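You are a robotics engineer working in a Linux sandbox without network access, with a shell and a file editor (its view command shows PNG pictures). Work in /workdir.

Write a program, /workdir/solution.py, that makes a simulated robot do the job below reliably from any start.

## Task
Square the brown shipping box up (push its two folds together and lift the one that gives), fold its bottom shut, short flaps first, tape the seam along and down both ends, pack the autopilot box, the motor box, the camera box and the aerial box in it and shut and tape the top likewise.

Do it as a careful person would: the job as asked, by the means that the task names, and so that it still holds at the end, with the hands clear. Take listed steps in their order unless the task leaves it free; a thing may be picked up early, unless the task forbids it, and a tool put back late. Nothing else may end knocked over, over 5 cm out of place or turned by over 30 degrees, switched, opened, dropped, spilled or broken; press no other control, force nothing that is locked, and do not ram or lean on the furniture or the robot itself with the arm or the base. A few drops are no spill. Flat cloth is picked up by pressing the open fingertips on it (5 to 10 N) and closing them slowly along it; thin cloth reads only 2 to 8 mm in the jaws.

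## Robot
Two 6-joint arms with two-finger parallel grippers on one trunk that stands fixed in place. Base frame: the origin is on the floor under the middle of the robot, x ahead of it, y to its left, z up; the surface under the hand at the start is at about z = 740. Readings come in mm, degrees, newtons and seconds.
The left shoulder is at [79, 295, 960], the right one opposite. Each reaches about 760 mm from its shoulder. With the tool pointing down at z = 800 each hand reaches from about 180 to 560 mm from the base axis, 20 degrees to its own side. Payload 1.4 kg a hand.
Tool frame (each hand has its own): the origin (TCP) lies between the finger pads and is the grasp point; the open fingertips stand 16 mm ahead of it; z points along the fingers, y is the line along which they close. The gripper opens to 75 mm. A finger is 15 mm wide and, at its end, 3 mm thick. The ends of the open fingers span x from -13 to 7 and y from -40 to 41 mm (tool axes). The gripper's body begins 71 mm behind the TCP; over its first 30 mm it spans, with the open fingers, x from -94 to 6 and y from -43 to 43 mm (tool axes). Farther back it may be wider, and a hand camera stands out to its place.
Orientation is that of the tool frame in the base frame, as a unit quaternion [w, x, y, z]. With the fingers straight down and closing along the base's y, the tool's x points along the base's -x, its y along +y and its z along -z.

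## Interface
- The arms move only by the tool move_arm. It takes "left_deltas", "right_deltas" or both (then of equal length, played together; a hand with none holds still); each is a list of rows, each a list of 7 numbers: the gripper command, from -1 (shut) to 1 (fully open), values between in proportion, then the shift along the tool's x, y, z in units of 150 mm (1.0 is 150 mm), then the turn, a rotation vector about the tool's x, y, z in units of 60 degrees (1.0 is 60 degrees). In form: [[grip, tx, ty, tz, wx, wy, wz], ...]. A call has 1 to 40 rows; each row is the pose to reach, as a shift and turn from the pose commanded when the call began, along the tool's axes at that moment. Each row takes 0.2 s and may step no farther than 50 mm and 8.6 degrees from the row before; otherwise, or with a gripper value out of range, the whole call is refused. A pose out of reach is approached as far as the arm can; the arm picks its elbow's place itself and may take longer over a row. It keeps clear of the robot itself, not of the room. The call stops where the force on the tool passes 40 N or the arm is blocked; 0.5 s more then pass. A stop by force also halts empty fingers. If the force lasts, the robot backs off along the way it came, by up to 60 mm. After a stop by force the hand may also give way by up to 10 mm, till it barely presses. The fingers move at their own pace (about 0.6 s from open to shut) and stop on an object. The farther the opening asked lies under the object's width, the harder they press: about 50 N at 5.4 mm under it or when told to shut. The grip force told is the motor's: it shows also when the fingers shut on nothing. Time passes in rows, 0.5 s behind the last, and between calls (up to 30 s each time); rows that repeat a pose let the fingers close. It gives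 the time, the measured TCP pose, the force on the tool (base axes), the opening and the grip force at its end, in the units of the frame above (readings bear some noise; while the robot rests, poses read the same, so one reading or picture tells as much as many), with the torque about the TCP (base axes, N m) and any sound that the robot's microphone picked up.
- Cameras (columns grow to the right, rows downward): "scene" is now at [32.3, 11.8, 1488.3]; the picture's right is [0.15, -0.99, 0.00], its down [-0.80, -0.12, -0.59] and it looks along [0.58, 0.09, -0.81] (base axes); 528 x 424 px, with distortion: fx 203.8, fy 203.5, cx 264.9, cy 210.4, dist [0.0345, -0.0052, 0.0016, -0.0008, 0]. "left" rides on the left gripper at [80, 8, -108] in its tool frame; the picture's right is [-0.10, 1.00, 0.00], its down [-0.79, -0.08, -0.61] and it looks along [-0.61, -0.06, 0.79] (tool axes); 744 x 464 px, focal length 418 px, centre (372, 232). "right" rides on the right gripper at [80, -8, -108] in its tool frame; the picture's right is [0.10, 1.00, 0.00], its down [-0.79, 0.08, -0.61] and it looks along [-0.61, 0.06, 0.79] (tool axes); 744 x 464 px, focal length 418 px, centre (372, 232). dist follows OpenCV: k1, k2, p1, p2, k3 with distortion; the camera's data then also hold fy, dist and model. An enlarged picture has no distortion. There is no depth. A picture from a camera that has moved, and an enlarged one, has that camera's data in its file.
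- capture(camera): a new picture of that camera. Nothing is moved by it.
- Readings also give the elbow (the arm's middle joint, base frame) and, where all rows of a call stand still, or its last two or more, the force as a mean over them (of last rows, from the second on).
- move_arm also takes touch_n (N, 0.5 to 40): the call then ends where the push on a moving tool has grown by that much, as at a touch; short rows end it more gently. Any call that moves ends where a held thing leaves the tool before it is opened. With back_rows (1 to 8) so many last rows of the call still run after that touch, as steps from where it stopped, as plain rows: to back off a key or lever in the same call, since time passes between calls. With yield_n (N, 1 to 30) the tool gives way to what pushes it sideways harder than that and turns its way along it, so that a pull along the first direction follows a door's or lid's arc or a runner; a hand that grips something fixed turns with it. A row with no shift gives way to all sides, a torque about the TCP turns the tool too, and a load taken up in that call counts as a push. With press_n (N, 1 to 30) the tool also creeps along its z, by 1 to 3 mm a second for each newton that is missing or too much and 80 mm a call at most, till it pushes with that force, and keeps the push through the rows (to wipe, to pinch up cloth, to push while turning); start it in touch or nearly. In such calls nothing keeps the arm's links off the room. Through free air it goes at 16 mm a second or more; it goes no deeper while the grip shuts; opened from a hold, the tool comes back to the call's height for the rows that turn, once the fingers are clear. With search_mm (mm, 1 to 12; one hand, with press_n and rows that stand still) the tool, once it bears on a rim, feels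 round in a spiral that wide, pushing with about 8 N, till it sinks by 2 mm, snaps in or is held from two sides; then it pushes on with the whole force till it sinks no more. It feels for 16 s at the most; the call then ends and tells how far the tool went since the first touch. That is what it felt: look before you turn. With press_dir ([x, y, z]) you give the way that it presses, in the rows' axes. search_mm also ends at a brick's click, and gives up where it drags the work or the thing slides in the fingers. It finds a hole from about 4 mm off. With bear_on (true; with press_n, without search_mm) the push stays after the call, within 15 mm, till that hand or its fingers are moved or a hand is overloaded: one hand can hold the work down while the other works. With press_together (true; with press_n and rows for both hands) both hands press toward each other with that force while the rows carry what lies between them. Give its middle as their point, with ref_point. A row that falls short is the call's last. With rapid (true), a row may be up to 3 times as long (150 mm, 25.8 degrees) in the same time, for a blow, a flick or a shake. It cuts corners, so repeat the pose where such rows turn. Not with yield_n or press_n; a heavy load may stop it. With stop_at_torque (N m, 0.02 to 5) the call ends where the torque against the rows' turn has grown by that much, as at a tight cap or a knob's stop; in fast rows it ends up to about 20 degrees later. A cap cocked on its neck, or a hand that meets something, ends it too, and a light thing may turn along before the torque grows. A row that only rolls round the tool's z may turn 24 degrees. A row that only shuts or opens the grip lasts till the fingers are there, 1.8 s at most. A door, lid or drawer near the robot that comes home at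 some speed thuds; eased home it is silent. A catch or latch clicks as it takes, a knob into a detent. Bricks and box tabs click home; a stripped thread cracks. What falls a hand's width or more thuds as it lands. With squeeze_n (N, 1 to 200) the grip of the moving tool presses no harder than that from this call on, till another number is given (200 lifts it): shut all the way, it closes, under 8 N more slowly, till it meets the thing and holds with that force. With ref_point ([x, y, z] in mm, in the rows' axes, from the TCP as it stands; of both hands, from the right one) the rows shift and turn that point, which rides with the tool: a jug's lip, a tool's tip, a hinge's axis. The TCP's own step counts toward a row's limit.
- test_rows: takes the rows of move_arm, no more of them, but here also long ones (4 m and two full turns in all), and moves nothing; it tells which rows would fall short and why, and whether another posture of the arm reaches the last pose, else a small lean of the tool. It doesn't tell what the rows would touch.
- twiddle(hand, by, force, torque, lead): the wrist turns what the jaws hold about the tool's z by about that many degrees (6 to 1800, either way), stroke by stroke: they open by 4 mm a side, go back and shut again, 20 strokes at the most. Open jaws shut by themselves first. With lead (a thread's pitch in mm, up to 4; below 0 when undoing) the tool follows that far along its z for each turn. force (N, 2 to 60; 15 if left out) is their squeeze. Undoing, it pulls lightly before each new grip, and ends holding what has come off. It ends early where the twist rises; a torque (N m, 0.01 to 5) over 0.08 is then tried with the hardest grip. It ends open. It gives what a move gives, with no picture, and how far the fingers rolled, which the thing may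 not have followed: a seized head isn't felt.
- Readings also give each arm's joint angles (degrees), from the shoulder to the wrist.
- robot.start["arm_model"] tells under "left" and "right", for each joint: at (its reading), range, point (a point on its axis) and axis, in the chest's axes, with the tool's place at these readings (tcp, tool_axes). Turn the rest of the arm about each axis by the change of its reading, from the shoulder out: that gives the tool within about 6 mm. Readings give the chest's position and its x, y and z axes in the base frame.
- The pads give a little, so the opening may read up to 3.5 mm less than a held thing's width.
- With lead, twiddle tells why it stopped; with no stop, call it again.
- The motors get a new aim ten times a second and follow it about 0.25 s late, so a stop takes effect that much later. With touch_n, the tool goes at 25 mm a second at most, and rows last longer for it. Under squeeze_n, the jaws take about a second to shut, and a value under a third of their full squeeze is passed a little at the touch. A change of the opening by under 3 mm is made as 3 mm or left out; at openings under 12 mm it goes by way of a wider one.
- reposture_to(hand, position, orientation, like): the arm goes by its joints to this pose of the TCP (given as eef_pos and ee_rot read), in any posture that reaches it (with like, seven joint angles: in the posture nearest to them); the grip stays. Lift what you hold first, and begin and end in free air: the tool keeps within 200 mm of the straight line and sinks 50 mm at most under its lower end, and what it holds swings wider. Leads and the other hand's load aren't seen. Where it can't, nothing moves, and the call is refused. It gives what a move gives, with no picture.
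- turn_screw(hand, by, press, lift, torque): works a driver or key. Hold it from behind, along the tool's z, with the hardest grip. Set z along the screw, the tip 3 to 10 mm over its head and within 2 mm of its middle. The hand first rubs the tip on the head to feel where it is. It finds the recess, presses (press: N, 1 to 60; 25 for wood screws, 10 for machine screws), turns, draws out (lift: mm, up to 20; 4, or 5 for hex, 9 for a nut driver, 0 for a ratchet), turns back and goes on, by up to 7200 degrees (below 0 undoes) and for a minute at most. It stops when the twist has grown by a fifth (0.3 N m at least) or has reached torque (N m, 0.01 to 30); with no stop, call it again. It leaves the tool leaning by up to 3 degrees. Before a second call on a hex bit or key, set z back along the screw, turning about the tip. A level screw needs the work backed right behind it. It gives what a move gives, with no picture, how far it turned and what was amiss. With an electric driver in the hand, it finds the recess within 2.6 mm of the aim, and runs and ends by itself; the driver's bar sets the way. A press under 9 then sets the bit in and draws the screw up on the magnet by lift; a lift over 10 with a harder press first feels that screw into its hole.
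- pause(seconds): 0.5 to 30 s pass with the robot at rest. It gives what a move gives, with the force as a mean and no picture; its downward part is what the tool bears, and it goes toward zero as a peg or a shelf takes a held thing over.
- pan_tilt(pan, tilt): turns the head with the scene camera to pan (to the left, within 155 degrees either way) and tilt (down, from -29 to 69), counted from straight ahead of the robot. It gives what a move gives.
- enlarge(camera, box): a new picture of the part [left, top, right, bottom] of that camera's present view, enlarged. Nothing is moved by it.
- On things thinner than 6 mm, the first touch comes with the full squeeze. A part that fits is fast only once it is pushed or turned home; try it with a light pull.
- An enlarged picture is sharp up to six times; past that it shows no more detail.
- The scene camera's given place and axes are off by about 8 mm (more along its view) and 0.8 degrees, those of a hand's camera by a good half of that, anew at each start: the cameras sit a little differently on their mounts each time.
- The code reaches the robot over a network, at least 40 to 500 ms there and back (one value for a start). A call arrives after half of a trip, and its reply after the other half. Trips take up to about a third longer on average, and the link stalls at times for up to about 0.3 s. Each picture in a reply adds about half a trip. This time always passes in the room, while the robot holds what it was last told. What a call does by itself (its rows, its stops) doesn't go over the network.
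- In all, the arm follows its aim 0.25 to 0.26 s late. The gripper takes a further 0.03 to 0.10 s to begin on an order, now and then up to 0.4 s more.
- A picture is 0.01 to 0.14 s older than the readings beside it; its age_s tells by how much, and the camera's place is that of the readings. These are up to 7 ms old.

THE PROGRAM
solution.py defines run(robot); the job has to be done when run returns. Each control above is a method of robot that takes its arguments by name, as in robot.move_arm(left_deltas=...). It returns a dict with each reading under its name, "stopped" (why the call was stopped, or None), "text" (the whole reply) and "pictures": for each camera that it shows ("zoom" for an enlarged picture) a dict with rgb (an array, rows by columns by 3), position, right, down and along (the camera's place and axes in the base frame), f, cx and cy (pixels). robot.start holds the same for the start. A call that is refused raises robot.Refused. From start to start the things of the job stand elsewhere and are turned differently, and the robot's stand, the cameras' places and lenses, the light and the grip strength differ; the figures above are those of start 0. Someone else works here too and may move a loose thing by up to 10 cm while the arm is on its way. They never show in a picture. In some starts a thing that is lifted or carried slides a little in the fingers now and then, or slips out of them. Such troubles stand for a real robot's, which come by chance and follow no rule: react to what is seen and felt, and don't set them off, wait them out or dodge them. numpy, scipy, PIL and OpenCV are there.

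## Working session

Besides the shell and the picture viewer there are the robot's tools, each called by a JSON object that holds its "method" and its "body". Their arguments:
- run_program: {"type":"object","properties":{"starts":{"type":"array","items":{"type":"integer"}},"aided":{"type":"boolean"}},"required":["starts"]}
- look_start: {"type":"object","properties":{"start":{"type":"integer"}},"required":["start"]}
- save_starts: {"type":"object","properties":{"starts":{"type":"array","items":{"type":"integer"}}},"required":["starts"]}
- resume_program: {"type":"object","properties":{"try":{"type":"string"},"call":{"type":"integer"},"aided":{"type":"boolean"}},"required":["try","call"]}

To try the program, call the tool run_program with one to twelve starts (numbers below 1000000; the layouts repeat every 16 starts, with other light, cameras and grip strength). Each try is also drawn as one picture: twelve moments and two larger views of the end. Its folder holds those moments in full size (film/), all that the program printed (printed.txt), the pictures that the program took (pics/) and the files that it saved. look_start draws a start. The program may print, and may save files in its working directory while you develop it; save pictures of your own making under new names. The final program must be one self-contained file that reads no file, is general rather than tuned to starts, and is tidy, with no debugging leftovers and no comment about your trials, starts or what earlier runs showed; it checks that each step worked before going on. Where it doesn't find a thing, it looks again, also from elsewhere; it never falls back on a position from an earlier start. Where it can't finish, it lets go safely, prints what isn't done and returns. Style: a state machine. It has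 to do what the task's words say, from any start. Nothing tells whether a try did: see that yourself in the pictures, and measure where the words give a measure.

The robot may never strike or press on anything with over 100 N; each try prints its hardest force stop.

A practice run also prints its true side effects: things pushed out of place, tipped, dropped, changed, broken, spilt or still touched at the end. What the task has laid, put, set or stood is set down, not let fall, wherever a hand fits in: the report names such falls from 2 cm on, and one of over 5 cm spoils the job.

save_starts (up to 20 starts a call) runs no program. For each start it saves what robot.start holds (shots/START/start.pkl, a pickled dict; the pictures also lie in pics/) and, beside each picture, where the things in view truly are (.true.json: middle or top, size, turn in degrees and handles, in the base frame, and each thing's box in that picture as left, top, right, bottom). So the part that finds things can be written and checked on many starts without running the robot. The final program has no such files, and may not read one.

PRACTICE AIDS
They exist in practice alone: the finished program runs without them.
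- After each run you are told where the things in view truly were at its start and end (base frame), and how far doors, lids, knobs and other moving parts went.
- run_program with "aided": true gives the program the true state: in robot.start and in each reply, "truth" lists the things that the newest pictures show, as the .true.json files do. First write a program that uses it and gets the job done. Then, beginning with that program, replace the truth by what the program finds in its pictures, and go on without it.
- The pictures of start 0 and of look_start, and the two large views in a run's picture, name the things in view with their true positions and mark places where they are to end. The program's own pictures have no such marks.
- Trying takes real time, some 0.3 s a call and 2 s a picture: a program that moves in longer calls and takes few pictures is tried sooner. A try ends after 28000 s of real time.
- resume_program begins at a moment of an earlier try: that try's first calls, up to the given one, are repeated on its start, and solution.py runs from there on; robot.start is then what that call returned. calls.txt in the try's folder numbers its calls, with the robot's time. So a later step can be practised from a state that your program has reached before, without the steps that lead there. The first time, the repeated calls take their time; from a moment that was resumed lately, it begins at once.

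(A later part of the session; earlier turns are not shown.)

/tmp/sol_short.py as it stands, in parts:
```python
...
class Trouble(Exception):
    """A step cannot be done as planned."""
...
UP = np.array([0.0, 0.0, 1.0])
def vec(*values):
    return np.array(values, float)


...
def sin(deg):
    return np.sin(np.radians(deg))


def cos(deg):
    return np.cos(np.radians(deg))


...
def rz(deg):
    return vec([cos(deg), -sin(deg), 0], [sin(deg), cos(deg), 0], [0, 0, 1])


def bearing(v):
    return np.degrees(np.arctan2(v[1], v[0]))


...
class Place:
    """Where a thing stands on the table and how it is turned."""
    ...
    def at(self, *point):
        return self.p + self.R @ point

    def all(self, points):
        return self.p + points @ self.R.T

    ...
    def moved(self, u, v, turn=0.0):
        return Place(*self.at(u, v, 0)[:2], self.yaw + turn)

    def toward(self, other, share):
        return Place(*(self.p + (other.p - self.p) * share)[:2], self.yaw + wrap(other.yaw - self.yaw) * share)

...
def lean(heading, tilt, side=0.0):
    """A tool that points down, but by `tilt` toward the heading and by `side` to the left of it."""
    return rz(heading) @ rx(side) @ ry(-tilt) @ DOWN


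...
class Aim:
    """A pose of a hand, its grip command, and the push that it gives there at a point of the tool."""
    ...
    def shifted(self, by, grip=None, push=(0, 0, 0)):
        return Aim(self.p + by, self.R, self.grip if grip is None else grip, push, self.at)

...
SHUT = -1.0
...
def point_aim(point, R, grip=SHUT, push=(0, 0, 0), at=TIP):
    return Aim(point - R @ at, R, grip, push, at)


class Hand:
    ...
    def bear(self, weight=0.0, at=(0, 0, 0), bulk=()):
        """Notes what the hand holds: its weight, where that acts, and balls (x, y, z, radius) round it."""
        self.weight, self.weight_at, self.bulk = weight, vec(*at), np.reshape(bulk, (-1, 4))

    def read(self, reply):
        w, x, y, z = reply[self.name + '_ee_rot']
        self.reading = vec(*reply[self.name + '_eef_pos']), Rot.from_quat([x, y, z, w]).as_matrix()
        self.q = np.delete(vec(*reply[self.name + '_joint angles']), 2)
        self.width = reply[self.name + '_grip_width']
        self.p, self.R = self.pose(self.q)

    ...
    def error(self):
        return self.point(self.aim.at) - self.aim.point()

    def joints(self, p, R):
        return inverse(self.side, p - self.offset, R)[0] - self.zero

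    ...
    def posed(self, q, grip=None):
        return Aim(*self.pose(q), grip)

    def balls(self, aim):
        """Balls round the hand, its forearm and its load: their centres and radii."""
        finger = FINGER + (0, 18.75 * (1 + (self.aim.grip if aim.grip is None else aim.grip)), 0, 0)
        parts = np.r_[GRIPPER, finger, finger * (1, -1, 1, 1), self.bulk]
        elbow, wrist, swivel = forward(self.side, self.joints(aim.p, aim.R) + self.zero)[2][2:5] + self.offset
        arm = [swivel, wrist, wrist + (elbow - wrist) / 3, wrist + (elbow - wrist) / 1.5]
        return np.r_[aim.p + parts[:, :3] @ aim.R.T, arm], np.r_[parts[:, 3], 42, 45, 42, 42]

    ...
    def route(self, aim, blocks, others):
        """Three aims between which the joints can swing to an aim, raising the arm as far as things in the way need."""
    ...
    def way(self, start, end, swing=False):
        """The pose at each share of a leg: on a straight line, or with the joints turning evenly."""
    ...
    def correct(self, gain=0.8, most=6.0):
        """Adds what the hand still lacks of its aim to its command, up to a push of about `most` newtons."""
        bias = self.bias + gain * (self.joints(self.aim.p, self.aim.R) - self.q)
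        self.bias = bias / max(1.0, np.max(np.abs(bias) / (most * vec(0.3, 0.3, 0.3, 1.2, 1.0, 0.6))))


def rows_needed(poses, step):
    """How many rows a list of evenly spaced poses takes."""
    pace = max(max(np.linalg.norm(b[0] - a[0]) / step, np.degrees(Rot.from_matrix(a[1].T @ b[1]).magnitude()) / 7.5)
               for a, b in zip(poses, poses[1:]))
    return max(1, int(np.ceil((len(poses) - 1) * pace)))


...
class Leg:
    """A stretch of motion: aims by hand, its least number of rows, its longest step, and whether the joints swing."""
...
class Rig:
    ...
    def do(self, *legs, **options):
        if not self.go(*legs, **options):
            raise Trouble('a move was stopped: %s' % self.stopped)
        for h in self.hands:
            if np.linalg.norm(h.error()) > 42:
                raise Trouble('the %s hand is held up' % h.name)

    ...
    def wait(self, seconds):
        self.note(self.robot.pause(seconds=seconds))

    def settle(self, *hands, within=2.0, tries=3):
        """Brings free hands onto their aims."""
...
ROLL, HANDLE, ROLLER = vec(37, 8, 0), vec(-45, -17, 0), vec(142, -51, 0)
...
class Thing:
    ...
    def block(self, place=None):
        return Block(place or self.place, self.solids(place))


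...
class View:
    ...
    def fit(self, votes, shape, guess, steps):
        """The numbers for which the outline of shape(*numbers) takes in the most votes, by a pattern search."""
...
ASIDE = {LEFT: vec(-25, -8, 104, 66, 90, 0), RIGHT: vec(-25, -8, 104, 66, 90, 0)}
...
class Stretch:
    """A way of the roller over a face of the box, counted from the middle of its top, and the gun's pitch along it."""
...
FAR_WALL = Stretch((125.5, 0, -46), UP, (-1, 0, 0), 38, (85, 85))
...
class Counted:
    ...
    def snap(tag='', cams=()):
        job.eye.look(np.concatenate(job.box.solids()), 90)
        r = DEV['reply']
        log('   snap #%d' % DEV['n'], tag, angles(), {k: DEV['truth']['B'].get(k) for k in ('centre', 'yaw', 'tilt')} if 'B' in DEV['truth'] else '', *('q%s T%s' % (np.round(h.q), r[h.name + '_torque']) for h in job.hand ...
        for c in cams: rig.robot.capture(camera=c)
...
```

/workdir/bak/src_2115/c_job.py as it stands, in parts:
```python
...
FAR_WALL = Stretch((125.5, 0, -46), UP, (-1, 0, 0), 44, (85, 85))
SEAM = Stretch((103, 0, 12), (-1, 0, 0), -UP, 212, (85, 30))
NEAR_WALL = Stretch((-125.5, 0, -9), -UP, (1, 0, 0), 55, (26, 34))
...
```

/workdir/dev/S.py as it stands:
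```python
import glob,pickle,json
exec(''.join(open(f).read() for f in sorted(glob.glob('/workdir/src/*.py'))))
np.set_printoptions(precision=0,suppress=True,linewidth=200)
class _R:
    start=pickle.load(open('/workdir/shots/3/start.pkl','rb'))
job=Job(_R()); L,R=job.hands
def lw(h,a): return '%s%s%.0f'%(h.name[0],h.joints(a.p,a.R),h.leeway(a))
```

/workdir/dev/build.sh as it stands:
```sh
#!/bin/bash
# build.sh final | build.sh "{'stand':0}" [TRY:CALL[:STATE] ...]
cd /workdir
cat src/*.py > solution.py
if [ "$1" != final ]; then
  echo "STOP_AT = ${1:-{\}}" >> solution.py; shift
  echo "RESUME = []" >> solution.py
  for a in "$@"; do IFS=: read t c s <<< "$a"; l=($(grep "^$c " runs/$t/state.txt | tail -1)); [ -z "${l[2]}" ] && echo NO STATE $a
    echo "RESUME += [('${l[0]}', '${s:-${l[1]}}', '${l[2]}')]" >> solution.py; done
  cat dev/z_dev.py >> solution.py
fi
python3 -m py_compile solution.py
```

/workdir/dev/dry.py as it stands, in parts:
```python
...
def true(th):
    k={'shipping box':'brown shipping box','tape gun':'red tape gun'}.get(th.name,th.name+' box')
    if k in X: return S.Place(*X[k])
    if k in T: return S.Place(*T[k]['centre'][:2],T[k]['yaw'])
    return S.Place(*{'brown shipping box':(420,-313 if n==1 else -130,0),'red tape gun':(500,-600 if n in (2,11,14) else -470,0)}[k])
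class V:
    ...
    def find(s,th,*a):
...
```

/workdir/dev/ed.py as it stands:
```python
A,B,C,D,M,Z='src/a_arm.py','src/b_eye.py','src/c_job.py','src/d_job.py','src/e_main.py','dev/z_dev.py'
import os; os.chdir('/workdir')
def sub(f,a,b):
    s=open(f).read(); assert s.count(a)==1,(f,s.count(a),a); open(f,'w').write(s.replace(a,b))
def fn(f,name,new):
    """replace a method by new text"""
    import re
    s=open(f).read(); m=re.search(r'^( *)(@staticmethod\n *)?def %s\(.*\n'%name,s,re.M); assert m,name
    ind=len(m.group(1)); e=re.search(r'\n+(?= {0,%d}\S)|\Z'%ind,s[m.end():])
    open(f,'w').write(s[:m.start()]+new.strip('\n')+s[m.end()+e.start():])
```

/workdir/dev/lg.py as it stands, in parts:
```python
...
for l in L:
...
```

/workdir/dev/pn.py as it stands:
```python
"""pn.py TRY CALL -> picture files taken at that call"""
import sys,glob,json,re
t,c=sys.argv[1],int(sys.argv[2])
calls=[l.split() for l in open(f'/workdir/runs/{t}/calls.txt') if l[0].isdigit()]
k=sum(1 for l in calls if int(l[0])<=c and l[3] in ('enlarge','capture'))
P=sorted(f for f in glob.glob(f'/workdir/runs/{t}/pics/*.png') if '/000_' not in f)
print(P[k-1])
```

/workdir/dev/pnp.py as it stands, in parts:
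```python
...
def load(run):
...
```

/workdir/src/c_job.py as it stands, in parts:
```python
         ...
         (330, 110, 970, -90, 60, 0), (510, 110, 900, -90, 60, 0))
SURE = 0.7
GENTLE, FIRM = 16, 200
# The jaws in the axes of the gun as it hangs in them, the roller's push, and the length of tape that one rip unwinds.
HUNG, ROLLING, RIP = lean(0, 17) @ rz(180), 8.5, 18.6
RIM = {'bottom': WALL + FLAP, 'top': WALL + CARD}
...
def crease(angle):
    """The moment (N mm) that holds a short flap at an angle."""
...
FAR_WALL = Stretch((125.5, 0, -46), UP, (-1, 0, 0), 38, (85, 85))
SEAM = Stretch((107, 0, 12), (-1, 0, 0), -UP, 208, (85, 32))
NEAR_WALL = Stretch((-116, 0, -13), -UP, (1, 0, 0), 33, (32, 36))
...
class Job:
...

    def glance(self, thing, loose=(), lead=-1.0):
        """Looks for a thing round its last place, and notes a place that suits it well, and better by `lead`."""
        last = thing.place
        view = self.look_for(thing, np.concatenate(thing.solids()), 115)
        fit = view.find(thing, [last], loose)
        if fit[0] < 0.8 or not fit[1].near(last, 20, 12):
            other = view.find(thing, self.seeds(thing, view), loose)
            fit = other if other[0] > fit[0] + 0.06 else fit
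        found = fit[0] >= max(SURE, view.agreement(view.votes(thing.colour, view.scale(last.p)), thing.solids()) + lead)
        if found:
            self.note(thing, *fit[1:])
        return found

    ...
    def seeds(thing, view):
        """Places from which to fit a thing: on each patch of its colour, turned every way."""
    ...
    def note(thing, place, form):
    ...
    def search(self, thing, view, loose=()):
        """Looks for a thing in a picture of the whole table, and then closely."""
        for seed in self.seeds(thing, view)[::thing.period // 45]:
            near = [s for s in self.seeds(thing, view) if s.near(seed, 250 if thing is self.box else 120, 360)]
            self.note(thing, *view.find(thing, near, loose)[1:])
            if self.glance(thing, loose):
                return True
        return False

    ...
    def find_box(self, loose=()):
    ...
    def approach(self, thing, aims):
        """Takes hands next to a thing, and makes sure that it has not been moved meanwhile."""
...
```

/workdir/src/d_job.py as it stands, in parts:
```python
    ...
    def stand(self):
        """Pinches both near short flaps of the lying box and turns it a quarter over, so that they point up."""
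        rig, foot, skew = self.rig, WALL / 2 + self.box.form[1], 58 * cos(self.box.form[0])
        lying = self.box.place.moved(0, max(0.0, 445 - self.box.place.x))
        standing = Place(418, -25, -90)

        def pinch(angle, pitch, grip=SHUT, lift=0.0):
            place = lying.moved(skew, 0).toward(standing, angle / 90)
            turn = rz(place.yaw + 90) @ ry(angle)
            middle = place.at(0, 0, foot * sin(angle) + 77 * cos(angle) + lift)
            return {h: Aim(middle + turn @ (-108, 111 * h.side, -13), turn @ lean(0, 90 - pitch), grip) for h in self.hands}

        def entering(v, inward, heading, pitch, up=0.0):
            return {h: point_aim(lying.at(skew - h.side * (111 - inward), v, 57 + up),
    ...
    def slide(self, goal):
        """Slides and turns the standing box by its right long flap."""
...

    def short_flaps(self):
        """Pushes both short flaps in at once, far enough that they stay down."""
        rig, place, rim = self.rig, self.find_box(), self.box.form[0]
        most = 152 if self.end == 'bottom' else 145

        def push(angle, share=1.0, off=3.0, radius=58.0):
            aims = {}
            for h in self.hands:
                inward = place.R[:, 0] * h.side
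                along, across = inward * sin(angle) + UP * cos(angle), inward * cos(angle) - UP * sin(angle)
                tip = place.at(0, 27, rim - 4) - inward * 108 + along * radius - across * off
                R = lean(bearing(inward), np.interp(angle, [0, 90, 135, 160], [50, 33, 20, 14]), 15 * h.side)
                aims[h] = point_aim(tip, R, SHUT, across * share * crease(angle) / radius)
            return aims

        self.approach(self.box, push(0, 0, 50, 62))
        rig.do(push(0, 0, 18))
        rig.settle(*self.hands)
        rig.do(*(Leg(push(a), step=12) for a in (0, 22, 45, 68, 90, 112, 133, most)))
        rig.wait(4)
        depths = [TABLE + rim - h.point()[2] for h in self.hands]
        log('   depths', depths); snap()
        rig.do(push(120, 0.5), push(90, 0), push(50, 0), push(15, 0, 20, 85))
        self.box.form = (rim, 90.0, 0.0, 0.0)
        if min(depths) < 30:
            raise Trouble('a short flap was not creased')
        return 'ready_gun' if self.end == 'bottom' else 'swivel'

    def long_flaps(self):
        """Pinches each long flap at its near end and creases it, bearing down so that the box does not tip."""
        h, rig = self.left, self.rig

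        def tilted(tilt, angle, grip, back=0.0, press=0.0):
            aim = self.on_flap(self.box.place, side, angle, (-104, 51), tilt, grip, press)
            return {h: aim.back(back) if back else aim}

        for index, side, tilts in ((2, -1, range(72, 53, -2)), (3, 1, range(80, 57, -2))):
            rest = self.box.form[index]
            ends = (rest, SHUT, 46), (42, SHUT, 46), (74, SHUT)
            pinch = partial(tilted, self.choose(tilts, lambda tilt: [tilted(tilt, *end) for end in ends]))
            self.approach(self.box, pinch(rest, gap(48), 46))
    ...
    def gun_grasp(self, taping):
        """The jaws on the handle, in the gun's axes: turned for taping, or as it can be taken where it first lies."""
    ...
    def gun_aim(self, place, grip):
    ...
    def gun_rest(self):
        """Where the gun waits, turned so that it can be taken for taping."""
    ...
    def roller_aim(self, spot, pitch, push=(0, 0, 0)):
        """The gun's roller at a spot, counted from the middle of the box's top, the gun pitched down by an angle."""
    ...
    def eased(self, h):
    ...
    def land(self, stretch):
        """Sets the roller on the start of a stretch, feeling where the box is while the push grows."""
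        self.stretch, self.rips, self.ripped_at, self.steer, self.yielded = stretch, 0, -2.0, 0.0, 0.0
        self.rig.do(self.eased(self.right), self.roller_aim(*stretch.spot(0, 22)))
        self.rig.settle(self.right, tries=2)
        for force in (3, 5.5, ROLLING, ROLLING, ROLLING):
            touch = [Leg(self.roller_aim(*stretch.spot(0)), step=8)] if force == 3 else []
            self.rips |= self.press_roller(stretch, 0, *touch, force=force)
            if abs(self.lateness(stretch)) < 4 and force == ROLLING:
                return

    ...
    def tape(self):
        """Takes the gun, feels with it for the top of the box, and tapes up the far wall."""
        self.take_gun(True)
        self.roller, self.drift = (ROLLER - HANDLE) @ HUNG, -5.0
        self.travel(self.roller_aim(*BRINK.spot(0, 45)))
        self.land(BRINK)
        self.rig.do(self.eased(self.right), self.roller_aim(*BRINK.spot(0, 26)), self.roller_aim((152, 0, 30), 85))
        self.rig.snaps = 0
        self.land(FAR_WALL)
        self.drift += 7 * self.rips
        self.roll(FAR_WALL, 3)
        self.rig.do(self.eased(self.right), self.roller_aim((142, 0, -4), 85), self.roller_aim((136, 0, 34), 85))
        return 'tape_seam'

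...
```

```bash
cd /workdir; python3 dev/lg.py $(ls runs | tail -1) 161 1000 | sed 's/ q\[.*//'
```

```text
 .short_flaps #161 L[466 90 967] e[-4 -1 -4] r0 F[3 0 2] R[446 -160 966] e[-1 0 -5] r1 F[0 -1 0]
 .short_flaps #165 L[470 25 919] e[8 9 3] r2 F[-1 1 5] R[456 -86 927] e[2 -2 11] r1 F[0 -1 6]
 snap #166 leftW=88 left_b=89 right_b=82 {[358, -25, 866.0], 'yaw': -92, 'tilt': 90}
 .short_flaps #167 L[469 52 863] e[4 8 0] r2 F[2 -3 3] R[454 -115 875] e[3 -3 11] r1 F[1 3 3]
 depths [(53.90), (44.16)]
 snap #169 leftW=88 left_b=161 right_b=154 {[357, -25, 866.0], 'yaw': -92, 'tilt': 90}
 .short_flaps #170 L[472 72 1002] e[4 1 1] r0 F[-2 0 -3] R[451 -141 1009] e[3 -2 9] r1 F[1 1 -1]
== stop before ready_gun #170
== end #170
```

```bash
cd /workdir; python3 - <<'E'
exec(open('/workdir/dev/ed.py').read())
fn(D,'short_flaps','''
    def short_flaps(self):
        """Pushes both short flaps in at once, far enough that they stay down."""
        rig, place, rim = self.rig, self.find_box((0, 15, 0, 0)), self.box.form[0]
        most, home = (152, STANDING) if self.end == 'bottom' else (145, self.packing)
        if not place.near(home, 42, 14):
            self.slide(home)
            return 'short_flaps'

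        def push(angle, share=1.0, off=3.0, radius=59.0):
            aims = {}
            for h in self.hands:
                inward = place.R[:, 0] * h.side
                along, across = inward * sin(angle) + UP * cos(angle), inward * cos(angle) - UP * sin(angle)
                tip = place.at(0, 23, rim - 4) - inward * 108 + along * radius - across * off
                R = lean(bearing(inward), np.interp(angle, [0, 90, 135, 160], [50, 33, 20, 14]), 15 * h.side)
                aims[h] = point_aim(tip, R, SHUT, across * share * crease(angle) / radius)
            return aims

        self.approach(self.box, push(0, 0, 50, 62))
        rig.do(push(0, 0, 18))
        rig.settle(*self.hands)
        for angle in (0, 18, 36, 54, 72, 92, 112, 133, most):
            rig.do(Leg(push(angle), step=12))
            following = all(np.linalg.norm(h.error()) < 23 for h in self.hands)
            if not following:
                break
            for h in self.hands:
                h.correct(0.4, 2.5)
        else:
            rig.wait(4)
        snap()
        for h in self.hands:
            h.bias = np.zeros(6)
        rig.do(*(push(a, share) for a, share in ((120, 0.5), (90, 0), (50, 0)) if a < angle), push(15, 0, 20, 85))
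        self.box.form = (rim, 0.6 * angle, 0.0, 0.0)
        if not following:
            raise Trouble('a short flap does not follow the finger')
        return 'ready_gun' if self.end == 'bottom' else 'swivel'
''')
sub(D,"        standing = Place(418, -25, -90)\n","")
sub(D,"lying.moved(skew, 0).toward(standing, angle / 90)","lying.moved(skew, 0).toward(STANDING, angle / 90)")
sub(C,"SURE = 0.7\n","STANDING = Place(418, -25, -90)\nSURE, LIKELY = 0.7, 0.58\n")
sub(C,"def glance(self, thing, loose=(), lead=-1.0):","def glance(self, thing, loose=(), lead=-1.0, least=SURE):")
sub(C,"found = fit[0] >= max(SURE,","found = fit[0] >= max(least,")
sub(C,"""        for seed in self.seeds(thing, view)[::thing.period // 45]:
            near = [s for s in self.seeds(thing, view) if s.near(seed, 250 if thing is self.box else 120, 360)]
            self.note(thing, *view.find(thing, near, loose)[1:])
            if self.glance(thing, loose):
                return True
        return False""","""        seeds = self.seeds(thing, view)
        for least, seed in product((SURE, LIKELY), seeds[::thing.period // 45]):
            near = [s for s in seeds if s.near(seed, 250 if thing is self.box else 120, 360)]
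            self.note(thing, *view.find(thing, near, loose)[1:])
            if self.glance(thing, loose, least=least):
                return True
        return False""")
E
sed -n '/def note/,/^$/p' src/c_job.py | head -3; dev/build.sh "{'!':5}"; python3 dev/dry.py 3 | tail -3;  dev/build.sh "{'!':0}" 071_start19:224
```

```text
    def note(thing, place, form):
        last = thing.place or place
        if thing.shape is tube and form[1] == FLAP:
3 cpu10 t811 c4 d2 p6 finish 
```

{"method": "resume_program", "body": {"try": "071_start19", "call": 224, "aided": true}}

```text
start 19: the program ran to its end; ended at 541 s after 106 calls; force stops 0; side effects: spares gun is still touched; picture: runs/075_start19/film.png
truly, at the start (base frame, mm): brown shipping box middle [433.0, -65.0, 742.0], turned -90.0 degrees; autopilot box middle [334.0, 151.0, 755.0], turned 113.0 degrees; brown shipping box inside top [389.0, -65.0, 818.0], turned -90.0 degrees; motor box middle [576.0, 229.0, 760.0], turned 79.0 degrees; camera box middle [478.0, 144.0, 757.0], turned 5.0 degrees; aerial box middle [615.0, 132.0, 755.0], turned -86.0 degrees; brown shipping box left bottom flap middle [348.0, -29.0, 748.0], turned to 0.0 degrees (shut 90.0, open 0.0); brown shipping box front bottom flap middle [344.0, -65.0, 742.0], turned to 0.0 degrees (shut 90.0, open 0.0); brown shipping box left wall middle [433.0, -29.0, 748.0], turned to 2.0 degrees (shut 90.0, open 0.0); brown shipping box back bottom flap middle [344.0, -215.0, 751.0], turned to 0.0 degrees (shut 90.0, open 0.0); brown shipping box left top flap middle [518.0, -29.0, 748.0], turned to 0.0 degrees (shut 90.0, open 0.0); brown shipping box back wall middle [433.0, -214.0, 751.0], turned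 to 178.0 degrees (shut 90.0, open 0.0); brown shipping box front top flap middle [522.0, -65.0, 742.0], turned to 0.0 degrees (shut 90.0, open 0.0); brown shipping box back top flap middle [522.0, -214.0, 751.0], turned to 0.0 degrees (shut 90.0, open 0.0)
truly, at the end (base frame, mm): brown shipping box middle [413.0, -106.0, 866.0], turned -35.0 degrees; autopilot box middle [311.0, 263.0, 755.0], turned -89.0 degrees; brown shipping box inside top [456.0, -43.0, 911.0], turned -35.0 degrees; motor box middle [582.0, 230.0, 760.0], turned 82.0 degrees; camera box middle [311.0, 364.0, 757.0], turned -89.0 degrees; aerial box middle [399.0, 263.0, 755.0], turned 91.0 degrees; red tape gun middle [284.0, 84.0, 996.0], turned -44.0 degrees; brown shipping box left wall middle [367.0, 19.0, 866.0], turned to 87.6 degrees (shut 90.0, open 0.0); brown shipping box left bottom flap middle [397.0, -4.0, 909.0], turned to 95.8 degrees (shut 90.0, open 0.0); brown shipping box left top flap middle [367.0, 19.0, 781.0], turned to -0.0 degrees (shut 90.0, open 0.0); brown shipping box front bottom flap middle [434.0, -75.0, 917.0], turned to 90.3 degrees (shut 90.0, open 0.0); brown shipping box back bottom flap middle [483.0, -15.0, 917.0], turned to 90.4 degrees (shut 90.0, open 0.0); brown shipping box back wall middle [505.0, 17.0, 866.0], turned to 92.4 degrees (shut 90.0, open 0.0); brown shipping box right bottom flap middle [520.0, -85.0, 911.0], turned to 92.6 degrees (shut 90.0, open 0.0); brown shipping box front top flap middle [415.0, -104.0, 778.0], turned to 4.4 degrees (shut 90.0, open 0.0); brown shipping box right wall middle [551.0, -108.0, 866.0], turned to 87.6 degrees (shut 90.0, open 0.0)
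truly, parts that move: brown shipping box left bottom flap turns from 90 (shut) to 0 (open) degrees: 0 at the start, 0 to 162.1 on the way, 95.8 at the end; brown shipping box front bottom flap turns from 90 (shut) to 0 (open) degrees: 0 at the start, -0.5 to 90.5 on the way, 90.3 at the end; brown shipping box left wall turns from 90 (shut) to 0 (open) degrees: 2 at the start, 2 to 135 on the way, 87.6 at the end; brown shipping box back bottom flap turns from 90 (shut) to 0 (open) degrees: 0 at the start, 0 to 90.4 on the way, 90.4 at the end; brown shipping box left top flap turns from 90 (shut) to 0 (open) degrees: 0 at the start, 0 to 0 on the way, -0 at the end; brown shipping box back wall turns from 90 (shut) to 0 (open) degrees: 178 at the start, 45 to 178 on the way, 92.4 at the end; brown shipping box front top flap turns from 90 (shut) to 0 (open) degrees: 0 at the start, 0 to 13 on the way, 4.4 at the end; brown shipping box back top flap turns from 90 (shut) to 0 (open) degrees: 0 at the start, 0 to 1.8 on the way, 0.9 at the end
```

```bash
cd /workdir; python3 dev/lg.py $(ls runs | tail -1) 0 1000 | sed 's/ q\[.*//' | grep -v "take_gun\|leave_gun"
```

```text
== hold #227
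 see #229 shipping ok [0.94] (460 -43 -35) [177 90 42 42] err(5 -1 0) front_b=42 front_t=4 leftW=88 left_b=96 right_b=93
 .hold #230 L[411 -11 1009] e[-2 0 0] r1 F[-2 4 -3] w75
 see #231 shipping NO [0.94] (460 -43 -35) [177 90 42 42] err(5 -1 0) back_b=42 front_b=42 front_t=4 leftW=88 left_b=96 right_b=93
 .hold #232 L[412 -12 972] e[-2 -1 -2] r0 F[-2 2 0] w75
 .hold #241 L[402 -2 917] e[-11 9 -5] r3 F[-2 1 20] w46
 see #242 shipping ok [0.94] (457 -41 -35) [177 90 90 90] err(3 0 0) back_b=90 front_b=90 front_t=5 leftW=88 left_b=96 right_b=93
== tape #242
 see #244 tape ok [0.86] (474 -444 58)
 see #246 tape NO [0.86] (474 -444 58) err(1 -5 4)
 .tape #251 R[516 -136 1163] e[1 2 3] r1 F[4 0 -2] w22
 .land #252 R[498 -136 962] e[6 3 10] r2 F[5 0 0] w22
 roll #255 s-1 e [1 2 2] d-5+0 y0 F [1 1 2] tape
 roll #256 s-1 e [1 1 0] d-5+0 y-2 F [3 2 4] tape
 roll #257 s-1 e [1 0 -1] d-5+0 y-1 F [2 2 5] tape
 .tape #259 R[578 -134 947] e[0 0 -1] r0 F[-7 -1 -8] w22
 .land #260 R[573 -134 867] e[-1 -3 -6] r1 F[5 0 -3] w22
 roll #263 s4 e [-1 1 4] d-5+0 y0 F [6 2 -3] tape
 roll #264 s4 e [-3 2 4] d-5+0 y1 F [9 3 -3] tape
 roll #265 s3 e [-5 2 3] d-5+0 y3 F [11 2 -3] tape
 roll #266 s4 e [-2 2 4] d-5+0 y8 F [13 2 -4] tape
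 roll #268 s7 e [1 3 7] d3+0 y10 F [12 3 -4] !rip seek
 roll #270 s7 e [1 3 7] d14+0 y10 F [13 3 -4] seek
 roll #272 s11 e [-1 1 1] d140 y10 F [8 0 -7] !rip
 roll #277 s34 e [0 -1 -1] d140 y13 F [9 -1 -6] !rip
 .tape #278 R[581 -109 962] e[5 0 9] r2 F[-5 -1 -7] w22
== tape_seam #278
 .land #279 R[555 -92 957] e[2 0 4] r0 F[6 0 -1] w22
 roll #281 s2 e [-2 0 4] d14+0 y0 F [4 4 0] !rip tape_seam
 roll #282 s4 e [-4 -4 -1] d14+0 y-4 F [1 0 1] !rip tape_seam
 roll #283 s5 e [-5 -4 -1] d14+0 y-3 F [3 2 6] tape_seam
 roll #290 s25 e [10 -2 0] d14+3 y-2 F [3 2 5] !rip
 roll #294 s44 e [11 -1 0] d14+2 y-2 F [0 -2 3] !rip
 roll #298 s65 e [10 -1 1] d14+1 y-3 F [2 2 5] !rip
 roll #301 s81 e [9 -2 0] d14+1 y-3 F [3 2 4] !rip
 .tape_seam #302 L[391 176 1002] e[1 4 6] r1 F[0 0 -1]
 roll #306 s98 e [7 -2 1] d14+1 y-2 F [2 3 6] !rip
 roll #309 s114 e [6 -3 0] d14+2 y-5 F [2 2 4] !rip
 roll #312 s131 e [4 -5 0] d14+3 y-7 F [1 3 6] !rip
 roll #316 s152 e [3 -6 1] d14+4 y-10 F [0 3 5] !rip
 roll #321 s173 e [7 -8 1] d14+8 y-14 F [2 -1 4] !rip
 roll #324 s188 e [7 -10 0] d14+9 y-17 F [1 -1 5] !rip
 roll #330 s226 e [-21 -21 -62] d14+0 y-19 F [-1 0 -3] seek
!! Trouble the tape does not take [('tape_seam', 1704), ('roll', 1670), ('seek', 1663)]
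== end #330
```

```bash
cd /workdir; python3 - <<'E'
exec(open('/workdir/dev/ed.py').read())
sub(D,"self.rips |= self.press_roller","self.rips += self.press_roller")
sub(C,"SEAM = Stretch((107, 0, 12)","SEAM = Stretch((103, 0, 12)")
sub(D,"""        self.rig.do(self.eased(self.right), self.roller_aim((142, 0, -4), 85), self.roller_aim((136, 0, 34), 85))
""","""        self.roller = self.roller + GIVE * self.right.R.T @ self.box.place.R @ FAR_WALL.inward
        self.rig.do(self.eased(self.right), self.roller_aim((138, 0, -4), 85), self.roller_aim((132, 0, 34), 85))
""")
sub(C,"""# The jaws in the axes of the gun as it hangs in them, the roller's push, and the length of tape that one rip unwinds.
HUNG, ROLLING, RIP = lean(0, 17) @ rz(180), 8.5, 18.6""","""# The jaws in the axes of the gun as it hangs in them.
HUNG = lean(0, 17) @ rz(180)
# The roller's push, how far the upright gun gives way to it, and the length of tape that one rip unwinds.
ROLLING, GIVE, RIP = 8.5, 10.0, 18.6""")
sub(D,"self.drift += 7 * self.rips","self.drift += 7 * bool(self.rips)")
E
dev/build.sh "{'!':0}" 071_start19:224
```

```text
(no output)
```

{"method": "resume_program", "body": {"try": "071_start19", "call": 224, "aided": true}}

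```text
start 19: the program ran to its end; ended at 582 s after 131 calls; force stops 0; side effects: none; picture: runs/076_start19/film.png
truly, at the start (base frame, mm): brown shipping box middle [433.0, -65.0, 742.0], turned -90.0 degrees; autopilot box middle [334.0, 151.0, 755.0], turned 113.0 degrees; brown shipping box inside top [389.0, -65.0, 818.0], turned -90.0 degrees; motor box middle [576.0, 229.0, 760.0], turned 79.0 degrees; camera box middle [478.0, 144.0, 757.0], turned 5.0 degrees; aerial box middle [615.0, 132.0, 755.0], turned -86.0 degrees; brown shipping box left bottom flap middle [348.0, -29.0, 748.0], turned to 0.0 degrees (shut 90.0, open 0.0); brown shipping box front bottom flap middle [344.0, -65.0, 742.0], turned to 0.0 degrees (shut 90.0, open 0.0); brown shipping box left wall middle [433.0, -29.0, 748.0], turned to 2.0 degrees (shut 90.0, open 0.0); brown shipping box back bottom flap middle [344.0, -215.0, 751.0], turned to 0.0 degrees (shut 90.0, open 0.0); brown shipping box left top flap middle [518.0, -29.0, 748.0], turned to 0.0 degrees (shut 90.0, open 0.0); brown shipping box back wall middle [433.0, -214.0, 751.0], turned to 178.0 degrees (shut 90.0, open 0.0); brown shipping box front top flap middle [522.0, -65.0, 742.0], turned to 0.0 degrees (shut 90.0, open 0.0); brown shipping box back top flap middle [522.0, -214.0, 751.0], turned to 0.0 degrees (shut 90.0, open 0.0)
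truly, at the end (base frame, mm): brown shipping box middle [410.0, -107.0, 866.0], turned -34.0 degrees; autopilot box middle [311.0, 263.0, 755.0], turned -89.0 degrees; brown shipping box inside top [453.0, -43.0, 911.0], turned -34.0 degrees; motor box middle [582.0, 230.0, 760.0], turned 82.0 degrees; camera box middle [311.0, 364.0, 757.0], turned -89.0 degrees; aerial box middle [399.0, 263.0, 755.0], turned 91.0 degrees; red tape gun middle [663.0, -579.0, 774.0], turned 46.0 degrees; brown shipping box right wall middle [548.0, -108.0, 866.0], turned to 87.6 degrees (shut 90.0, open 0.0); brown shipping box front top flap middle [412.0, -104.0, 778.0], turned to 5.2 degrees (shut 90.0, open 0.0); brown shipping box right bottom flap middle [517.0, -85.0, 911.0], turned to 92.5 degrees (shut 90.0, open 0.0); brown shipping box front bottom flap middle [432.0, -75.0, 917.0], turned to 90.3 degrees (shut 90.0, open 0.0); brown shipping box left wall middle [364.0, 18.0, 866.0], turned to 87.6 degrees (shut 90.0, open 0.0); brown shipping box left bottom flap middle [394.0, -4.0, 909.0], turned to 95.9 degrees (shut 90.0, open 0.0)
truly, parts that move: brown shipping box left bottom flap turns from 90 (shut) to 0 (open) degrees: 0 at the start, 0 to 96 on the way, 95.9 at the end; brown shipping box front bottom flap turns from 90 (shut) to 0 (open) degrees: 0 at the start, 0 to 90.5 on the way, 90.3 at the end; brown shipping box left wall turns from 90 (shut) to 0 (open) degrees: 2 at the start, 2 to 87.8 on the way, 87.6 at the end; brown shipping box back bottom flap turns from 90 (shut) to 0 (open) degrees: 0 at the start, 0 to 90.4 on the way, 90.4 at the end; brown shipping box left top flap turns from 90 (shut) to 0 (open) degrees: 0 at the start, 0 to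 0 on the way, -0 at the end; brown shipping box back wall turns from 90 (shut) to 0 (open) degrees: 178 at the start, 92.2 to 178 on the way, 92.4 at the end; brown shipping box front top flap turns from 90 (shut) to 0 (open) degrees: 0 at the start, 0 to 5.7 on the way, 5.2 at the end; brown shipping box back top flap turns from 90 (shut) to 0 (open) degrees: 0 at the start, -0.6 to 1 on the way, -0.6 at the end
```

```bash
cd /workdir; python3 dev/lg.py $(ls runs | tail -1) 260 1000 | sed 's/ q\[.*//' | grep -v "take_gun\|leave_gun"
```

```text
 .land #260 R[573 -133 870] e[0 -2 -3] r0 F[6 -1 -2] w22
 roll #262 s-1 e [0 -1 -1] d-5+0 y0 F [4 1 -5] tape
 roll #263 s0 e [-3 0 0] d-5+0 y0 F [8 1 -4] tape
 roll #264 s-1 e [-5 0 -1] d-5+0 y3 F [10 1 -4] tape
 roll #265 s-1 e [-2 1 -1] d-5+0 y8 F [10 0 -4] tape
 roll #267 s1 e [1 2 1] d3+0 y10 F [11 1 -3] !rip seek
 roll #269 s1 e [1 1 1] d14+0 y10 F [8 -1 -5] seek
 roll #272 s13 e [0 -2 -2] d14+0 y9 F [9 -2 -7] !rip
 roll #276 s34 e [0 -3 -1] d14+2 y10 F [8 -2 -6] !rip
 .tape #277 R[575 -102 955] e[2 3 3] r1 F[-5 -1 -7] w22
== tape_seam #277
 .land #278 R[546 -87 949] e[-2 2 -3] r1 F[5 1 -3] w22
 roll #281 s-2 e [2 0 3] d14+0 y0 F [2 5 1] !rip tape_seam
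 roll #282 s-2 e [2 -1 -1] d14+0 y-3 F [0 0 -1] tape_seam
 roll #283 s-2 e [2 -2 -1] d14+0 y-3 F [3 4 5] tape_seam
 roll #290 s16 e [19 -2 0] d14+1 y-2 F [2 2 5] !rip
 roll #294 s35 e [20 -2 0] d14+2 y-2 F [5 2 5] !rip
 roll #298 s55 e [20 -1 -1] d14+2 y-2 F [3 3 4] !rip
 roll #301 s71 e [19 -1 0] d14+1 y-2 F [2 0 3] !rip
 .tape_seam #302 L[387 173 995] e[-2 1 -2] r0 F[0 -1 -1]
 roll #306 s89 e [16 -1 0] d14+1 y-3 F [1 2 4] !rip
 roll #309 s107 e [13 -3 0] d14+2 y-3 F [2 3 5] !rip
 roll #312 s124 e [11 -4 0] d14+3 y-3 F [1 0 4] !rip
 roll #316 s144 e [11 -5 1] d14+4 y-4 F [2 1 3] !rip
 roll #320 s162 e [13 -7 0] d14+6 y-5 F [1 -1 4] !rip
 roll #323 s178 e [12 -9 -1] d14+7 y-7 F [1 0 4] !rip
 roll #328 s201 e [14 -11 0] d14+10 y-6 F [2 -2 3] !rip
== tape_end #328
 .tape_end #329 R[352 62 908] e[2 -2 2] r1 F[0 0 -2] w22
 .tape_end #330 L[453 9 950] e[-1 2 2] r0 F[-2 1 -1]
 .tape_end #334 L[455 5 918] e[1 -2 0] r1 F[2 1 14]
 .land #335 L[455 5 918] e[1 -2 0] r1 F[2 0 14] R[355 47 905] e[3 -3 0] r1 F[0 4 -5] w22
 roll #338 s-4 e [-2 1 4] d14+0 y0 F [-5 0 -5] tape_end
 roll #339 s-5 e [1 1 5] d14+0 y-2 F [-5 0 -2] !rip tape_end
 roll #340 s-6 e [2 0 6] d14+0 y-1 F [-9 0 -3] tape_end
 roll #343 s2 e [-1 6 13] d14-2 y2 F [-9 0 -2] !rip
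 roll #347 s22 e [-1 7 13] d14-4 y2 F [-9 -1 -3] !rip
 snap #348 near back_b=90 front_b=90 leftW=88 left_b=96 right_b=92 {[410, -107, 866.0], 'yaw': -34, 'tilt': 90}
 .tape_end #349 L[452 5 918] e[-2 -2 -1] r1 F[-2 0 12] R[369 38 886] e[2 5 6] r1 F[-2 3 -5] w22 !rip
 .tape_end #350 L[452 5 918] e[-2 -2 0] r1 F[-1 0 11] R[367 38 886] e[1 5 6] r1 F[-5 2 -7] w22 !snap
 .tape_end #351 L[453 4 918] e[-1 -3 0] r1 F[-3 1 11] R[340 52 885] e[-1 0 0] r1 F[0 -3 -4] w22
 .tape_end #352 L[455 4 952] e[1 -3 3] r2 F[4 0 1]
 .tape_end #354 R[339 59 968] e[1 5 5] r1 F[0 4 -4] w22
!! Trouble a move was stopped: stopped in row 40 (right hand): the held thing left the tool
== end #355
```

```bash
cd /workdir; tail -5 runs/076_start19/calls.txt; ls runs/076_start19/film; python3 dev/mont.py 2 700 $(python3 dev/pn.py 076_start19 348) $(ls runs/076_start19/film/* | tail -1); python3 - <<'E'
from PIL import Image
im=Image.open('/workdir/runs/076_start19/film.png'); print(im.size)
w,h=im.size; a=Image.open('/workdir/mont.png'); b=im.crop((0,h-int(w*0.38),w,h)).resize((1400,int(1400*0.38)))
c=Image.new('RGB',(1400,a.size[1]+b.size[1])); c.paste(a,(0,0)); c.paste(b,(0,a.size[1])); c.save('/workdir/mont.png')
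E
```

```text
351 566.1 s move_arm
352 567.8 s move_arm
353 571.6 s move_arm
354 573.0 s move_arm
355 582.2 s move_arm
00_394s.png
01_399s.png
02_422s.png
03_422s.png
04_445s.png
05_470s.png
06_495s.png
07_522s.png
08_550s.png
09_550s.png
10_582s.png
11_582s.png
(1280, 1000)Traceback (most recent call last):
  File "/workdir/dev/pn.py", line 7, in <module>
    print(P[k-1])
          ~^^^^^
IndexError: list index out of range
```

View /workdir/mont.png

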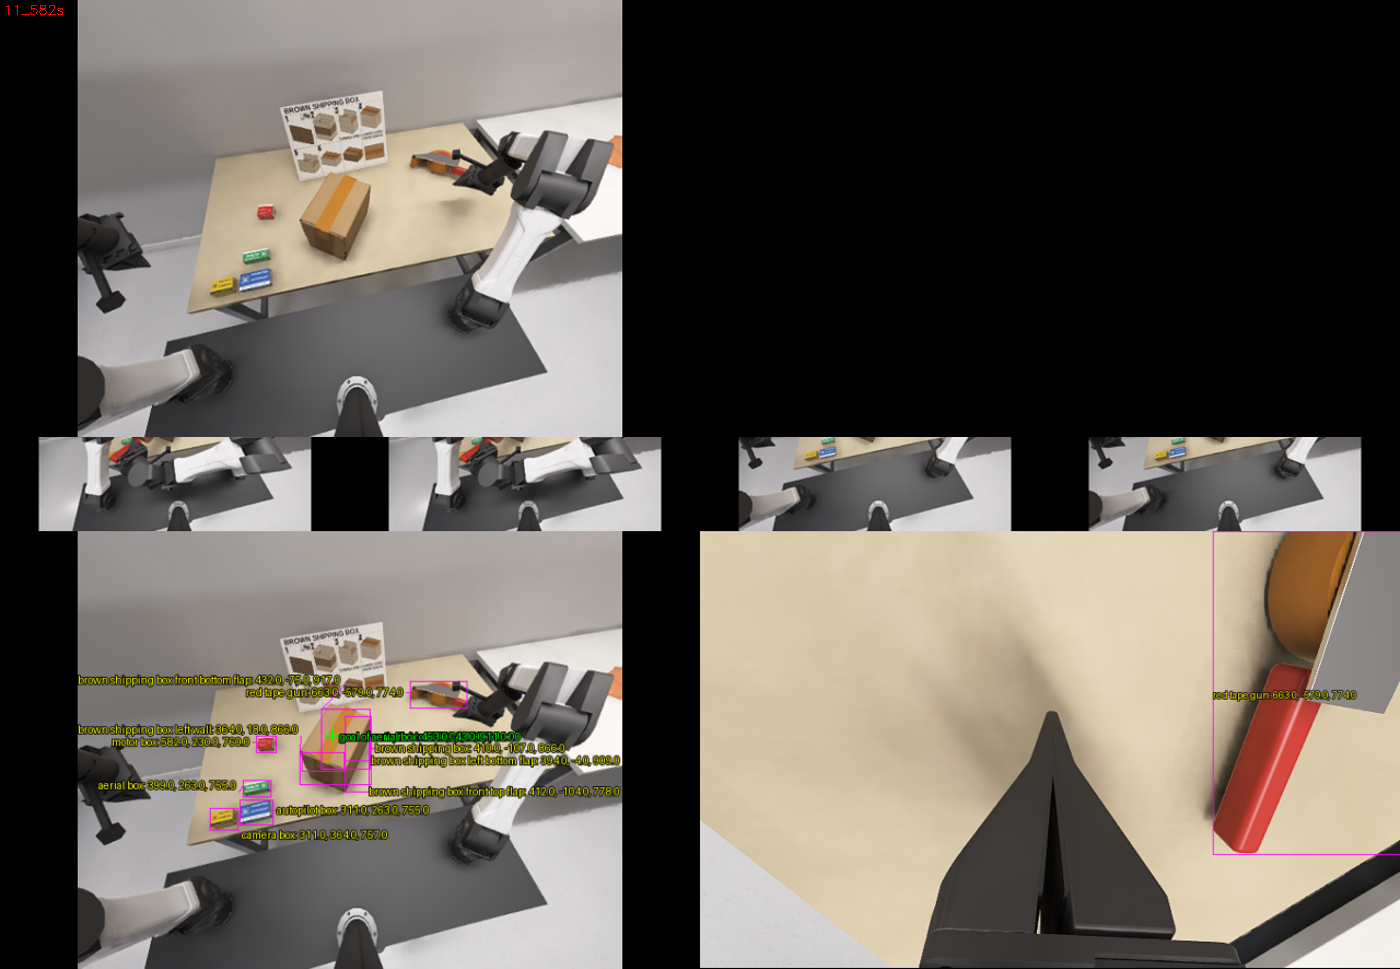

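```bash
cd /workdir; grep "#355" runs/076_start19/log.txt | cut -c1-200; cat > /tmp/t.py <<'E'
exec(open('/workdir/dev/S.py').read())
job.roller=(ROLLER-HANDLE)@HUNG; job.drift=14
parts = vec([*ROLL, 50], [*ROLLER, 20], [105, -30, 0, 30], [-140, -17, 0, 20], [-95, -17, 0, 20])
ax=job.gun_grasp(True); R.bear(5.5, vec(55, 17, 0) @ ax, np.c_[(parts[:, :3] - HANDLE) @ ax, parts[:, 3]]); job.gun_jaws=ax
job.box.shape=carton; job.box.place,job.box.form=Place(457,-41,-35),(177,90,90,90)
R.aim=job.roller_aim(vec(-152,0,45),50)[R]; L.aim=L.posed(ASIDE[1],SHUT)
goal=job.gun_aim(job.gun_rest(),SHUT).shifted(UP*40)
rt=[R.aim]+R.route(goal,[job.box.block()],[L.balls(L.aim)])
for a,b in zip(rt,rt[1:]):
    if np.linalg.norm(a.p-b.p)<.5: continue
    w=R.way(a,b,True); n=rows_needed([w(s) for s in np.linspace(0,1,9)],40); print('leg',n,R.joints(b.p,b.R))
    for s in np.linspace(0,1,6):
        m=Aim(*w(s),SHUT); c,r=R.balls(m); print('  %.1f'%s,m.p,'roll',c[12],'roller',c[13],'end',c[15],'gunz',np.round((m.R@ax.T)[:,2],2).tolist())
E
python3 /tmp/t.py; python3 -c "
import json
for t in json.load(open('/workdir/shots/3/pics/000_scene.true.json')):
    if 'shipping' not in t['name']: print(t)" | cut -c1-220
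```

```text
 .leave_gun:1571 #355 t582 R[484 -482 856] e[0 0 0] r0 F[-2 3 0] w0 !thud STOP stopped in row 40 (right hand): the held thing left the tool; the commanded pose is now the measured one
== end #355 t582
leg 5 [ 78. -24. 107.   0. 123. -33.]
  0.0 [ 263.  112. 1129.] roll [ 318.   65. 1082.] roller [331.  45. 964.] end [ 218.  153. 1201.] gunz [-0.62, -0.78, 0.07]
  0.2 [ 260.   98. 1161.] roll [ 316.   54. 1112.] roller [330.  43. 993.] end [ 214.  134. 1235.] gunz [-0.62, -0.79, -0.0]
  0.4 [ 257.   82. 1192.] roll [ 313.   42. 1141.] roller [ 330.   40. 1021.] end [ 209.  112. 1268.] gunz [-0.62, -0.78, -0.07]
  0.6 [ 253.   63. 1221.] roll [ 310.   27. 1168.] roller [ 328.   34. 1050.] end [ 204.   88. 1299.] gunz [-0.62, -0.78, -0.14]
  0.8 [ 248.   42. 1249.] roll [ 306.   11. 1195.] roller [ 327.   26. 1077.] end [ 198.   61. 1328.] gunz [-0.61, -0.76, -0.21]
  1.0 [ 243.   20. 1276.] roll [ 302.   -8. 1220.] roller [ 325.   16. 1104.] end [ 192.   33. 1355.] gunz [-0.61, -0.74, -0.27]
leg 30 [-34.   6.  86.  50.  78.  91.]
  0.0 [ 243.   20. 1276.] roll [ 302.   -8. 1220.] roller [ 325.   16. 1104.] end [ 192.   33. 1355.] gunz [-0.61, -0.74, -0.27]
  0.2 [ 346.  -17. 1229.] roll [ 375.  -44. 1153.] roller [ 365.   -4. 1040.] end [ 327.   -9. 1322.] gunz [-0.83, -0.55, -0.12]
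  0.4 [ 431.  -97. 1183.] roll [ 427. -106. 1098.] roller [ 400.  -32. 1007.] end [ 443. -114. 1276.] gunz [-0.96, -0.25, 0.08]
  0.6 [ 485. -210. 1144.] roll [ 460. -182. 1067.] roller [ 451.  -73. 1017.] end [ 506. -266. 1218.] gunz [-0.94, 0.07, 0.32]
  0.8 [ 497. -343. 1115.] roll [ 486. -275. 1064.] roller [ 530. -163. 1063.] end [ 492. -430. 1154.] gunz [-0.76, 0.3, 0.57]
  1.0 [ 465. -483. 1094.] roll [ 495. -405. 1080.] roller [ 594. -345. 1117.] end [ 410. -561. 1094.] gunz [-0.51, 0.35, 0.79]
leg 8 [-34.  44.  86.  50.  78.  91.]
  0.0 [ 465. -483. 1094.] roll [ 495. -405. 1080.] roller [ 594. -345. 1117.] end [ 410. -561. 1094.] gunz [-0.51, 0.35, 0.79]
  0.2 [ 476. -491. 1038.] roll [ 506. -412. 1026.] roller [ 607. -355. 1056.] end [ 422. -569. 1038.] gunz [-0.42, 0.29, 0.86]
  0.4 [ 482. -495.  980.] roll [ 510. -414.  971.] roller [ 615. -360.  994.] end [ 427. -573.  980.] gunz [-0.32, 0.22, 0.92]
  0.6 [ 481. -494.  922.] roll [ 508. -413.  916.] roller [ 615. -360.  932.] end [ 426. -572.  922.] gunz [-0.22, 0.15, 0.97]
  0.8 [ 473. -489.  865.] roll [ 500. -408.  862.] roller [ 608. -355.  870.] end [ 419. -567.  865.] gunz [-0.11, 0.07, 0.99]
  1.0 [ 460. -480.  809.] roll [ 487. -398.  809.] roller [ 595. -346.  809.] end [ 406. -558.  809.] gunz [0.0, -0.0, 1.0]Traceback (most recent call last):
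  File "<string>", line 4, in <module>
    if 'shipping' not in t['name']: print(t)
                         ~^^^^^^^^
TypeError: string indices must be integers, not 'str'
```

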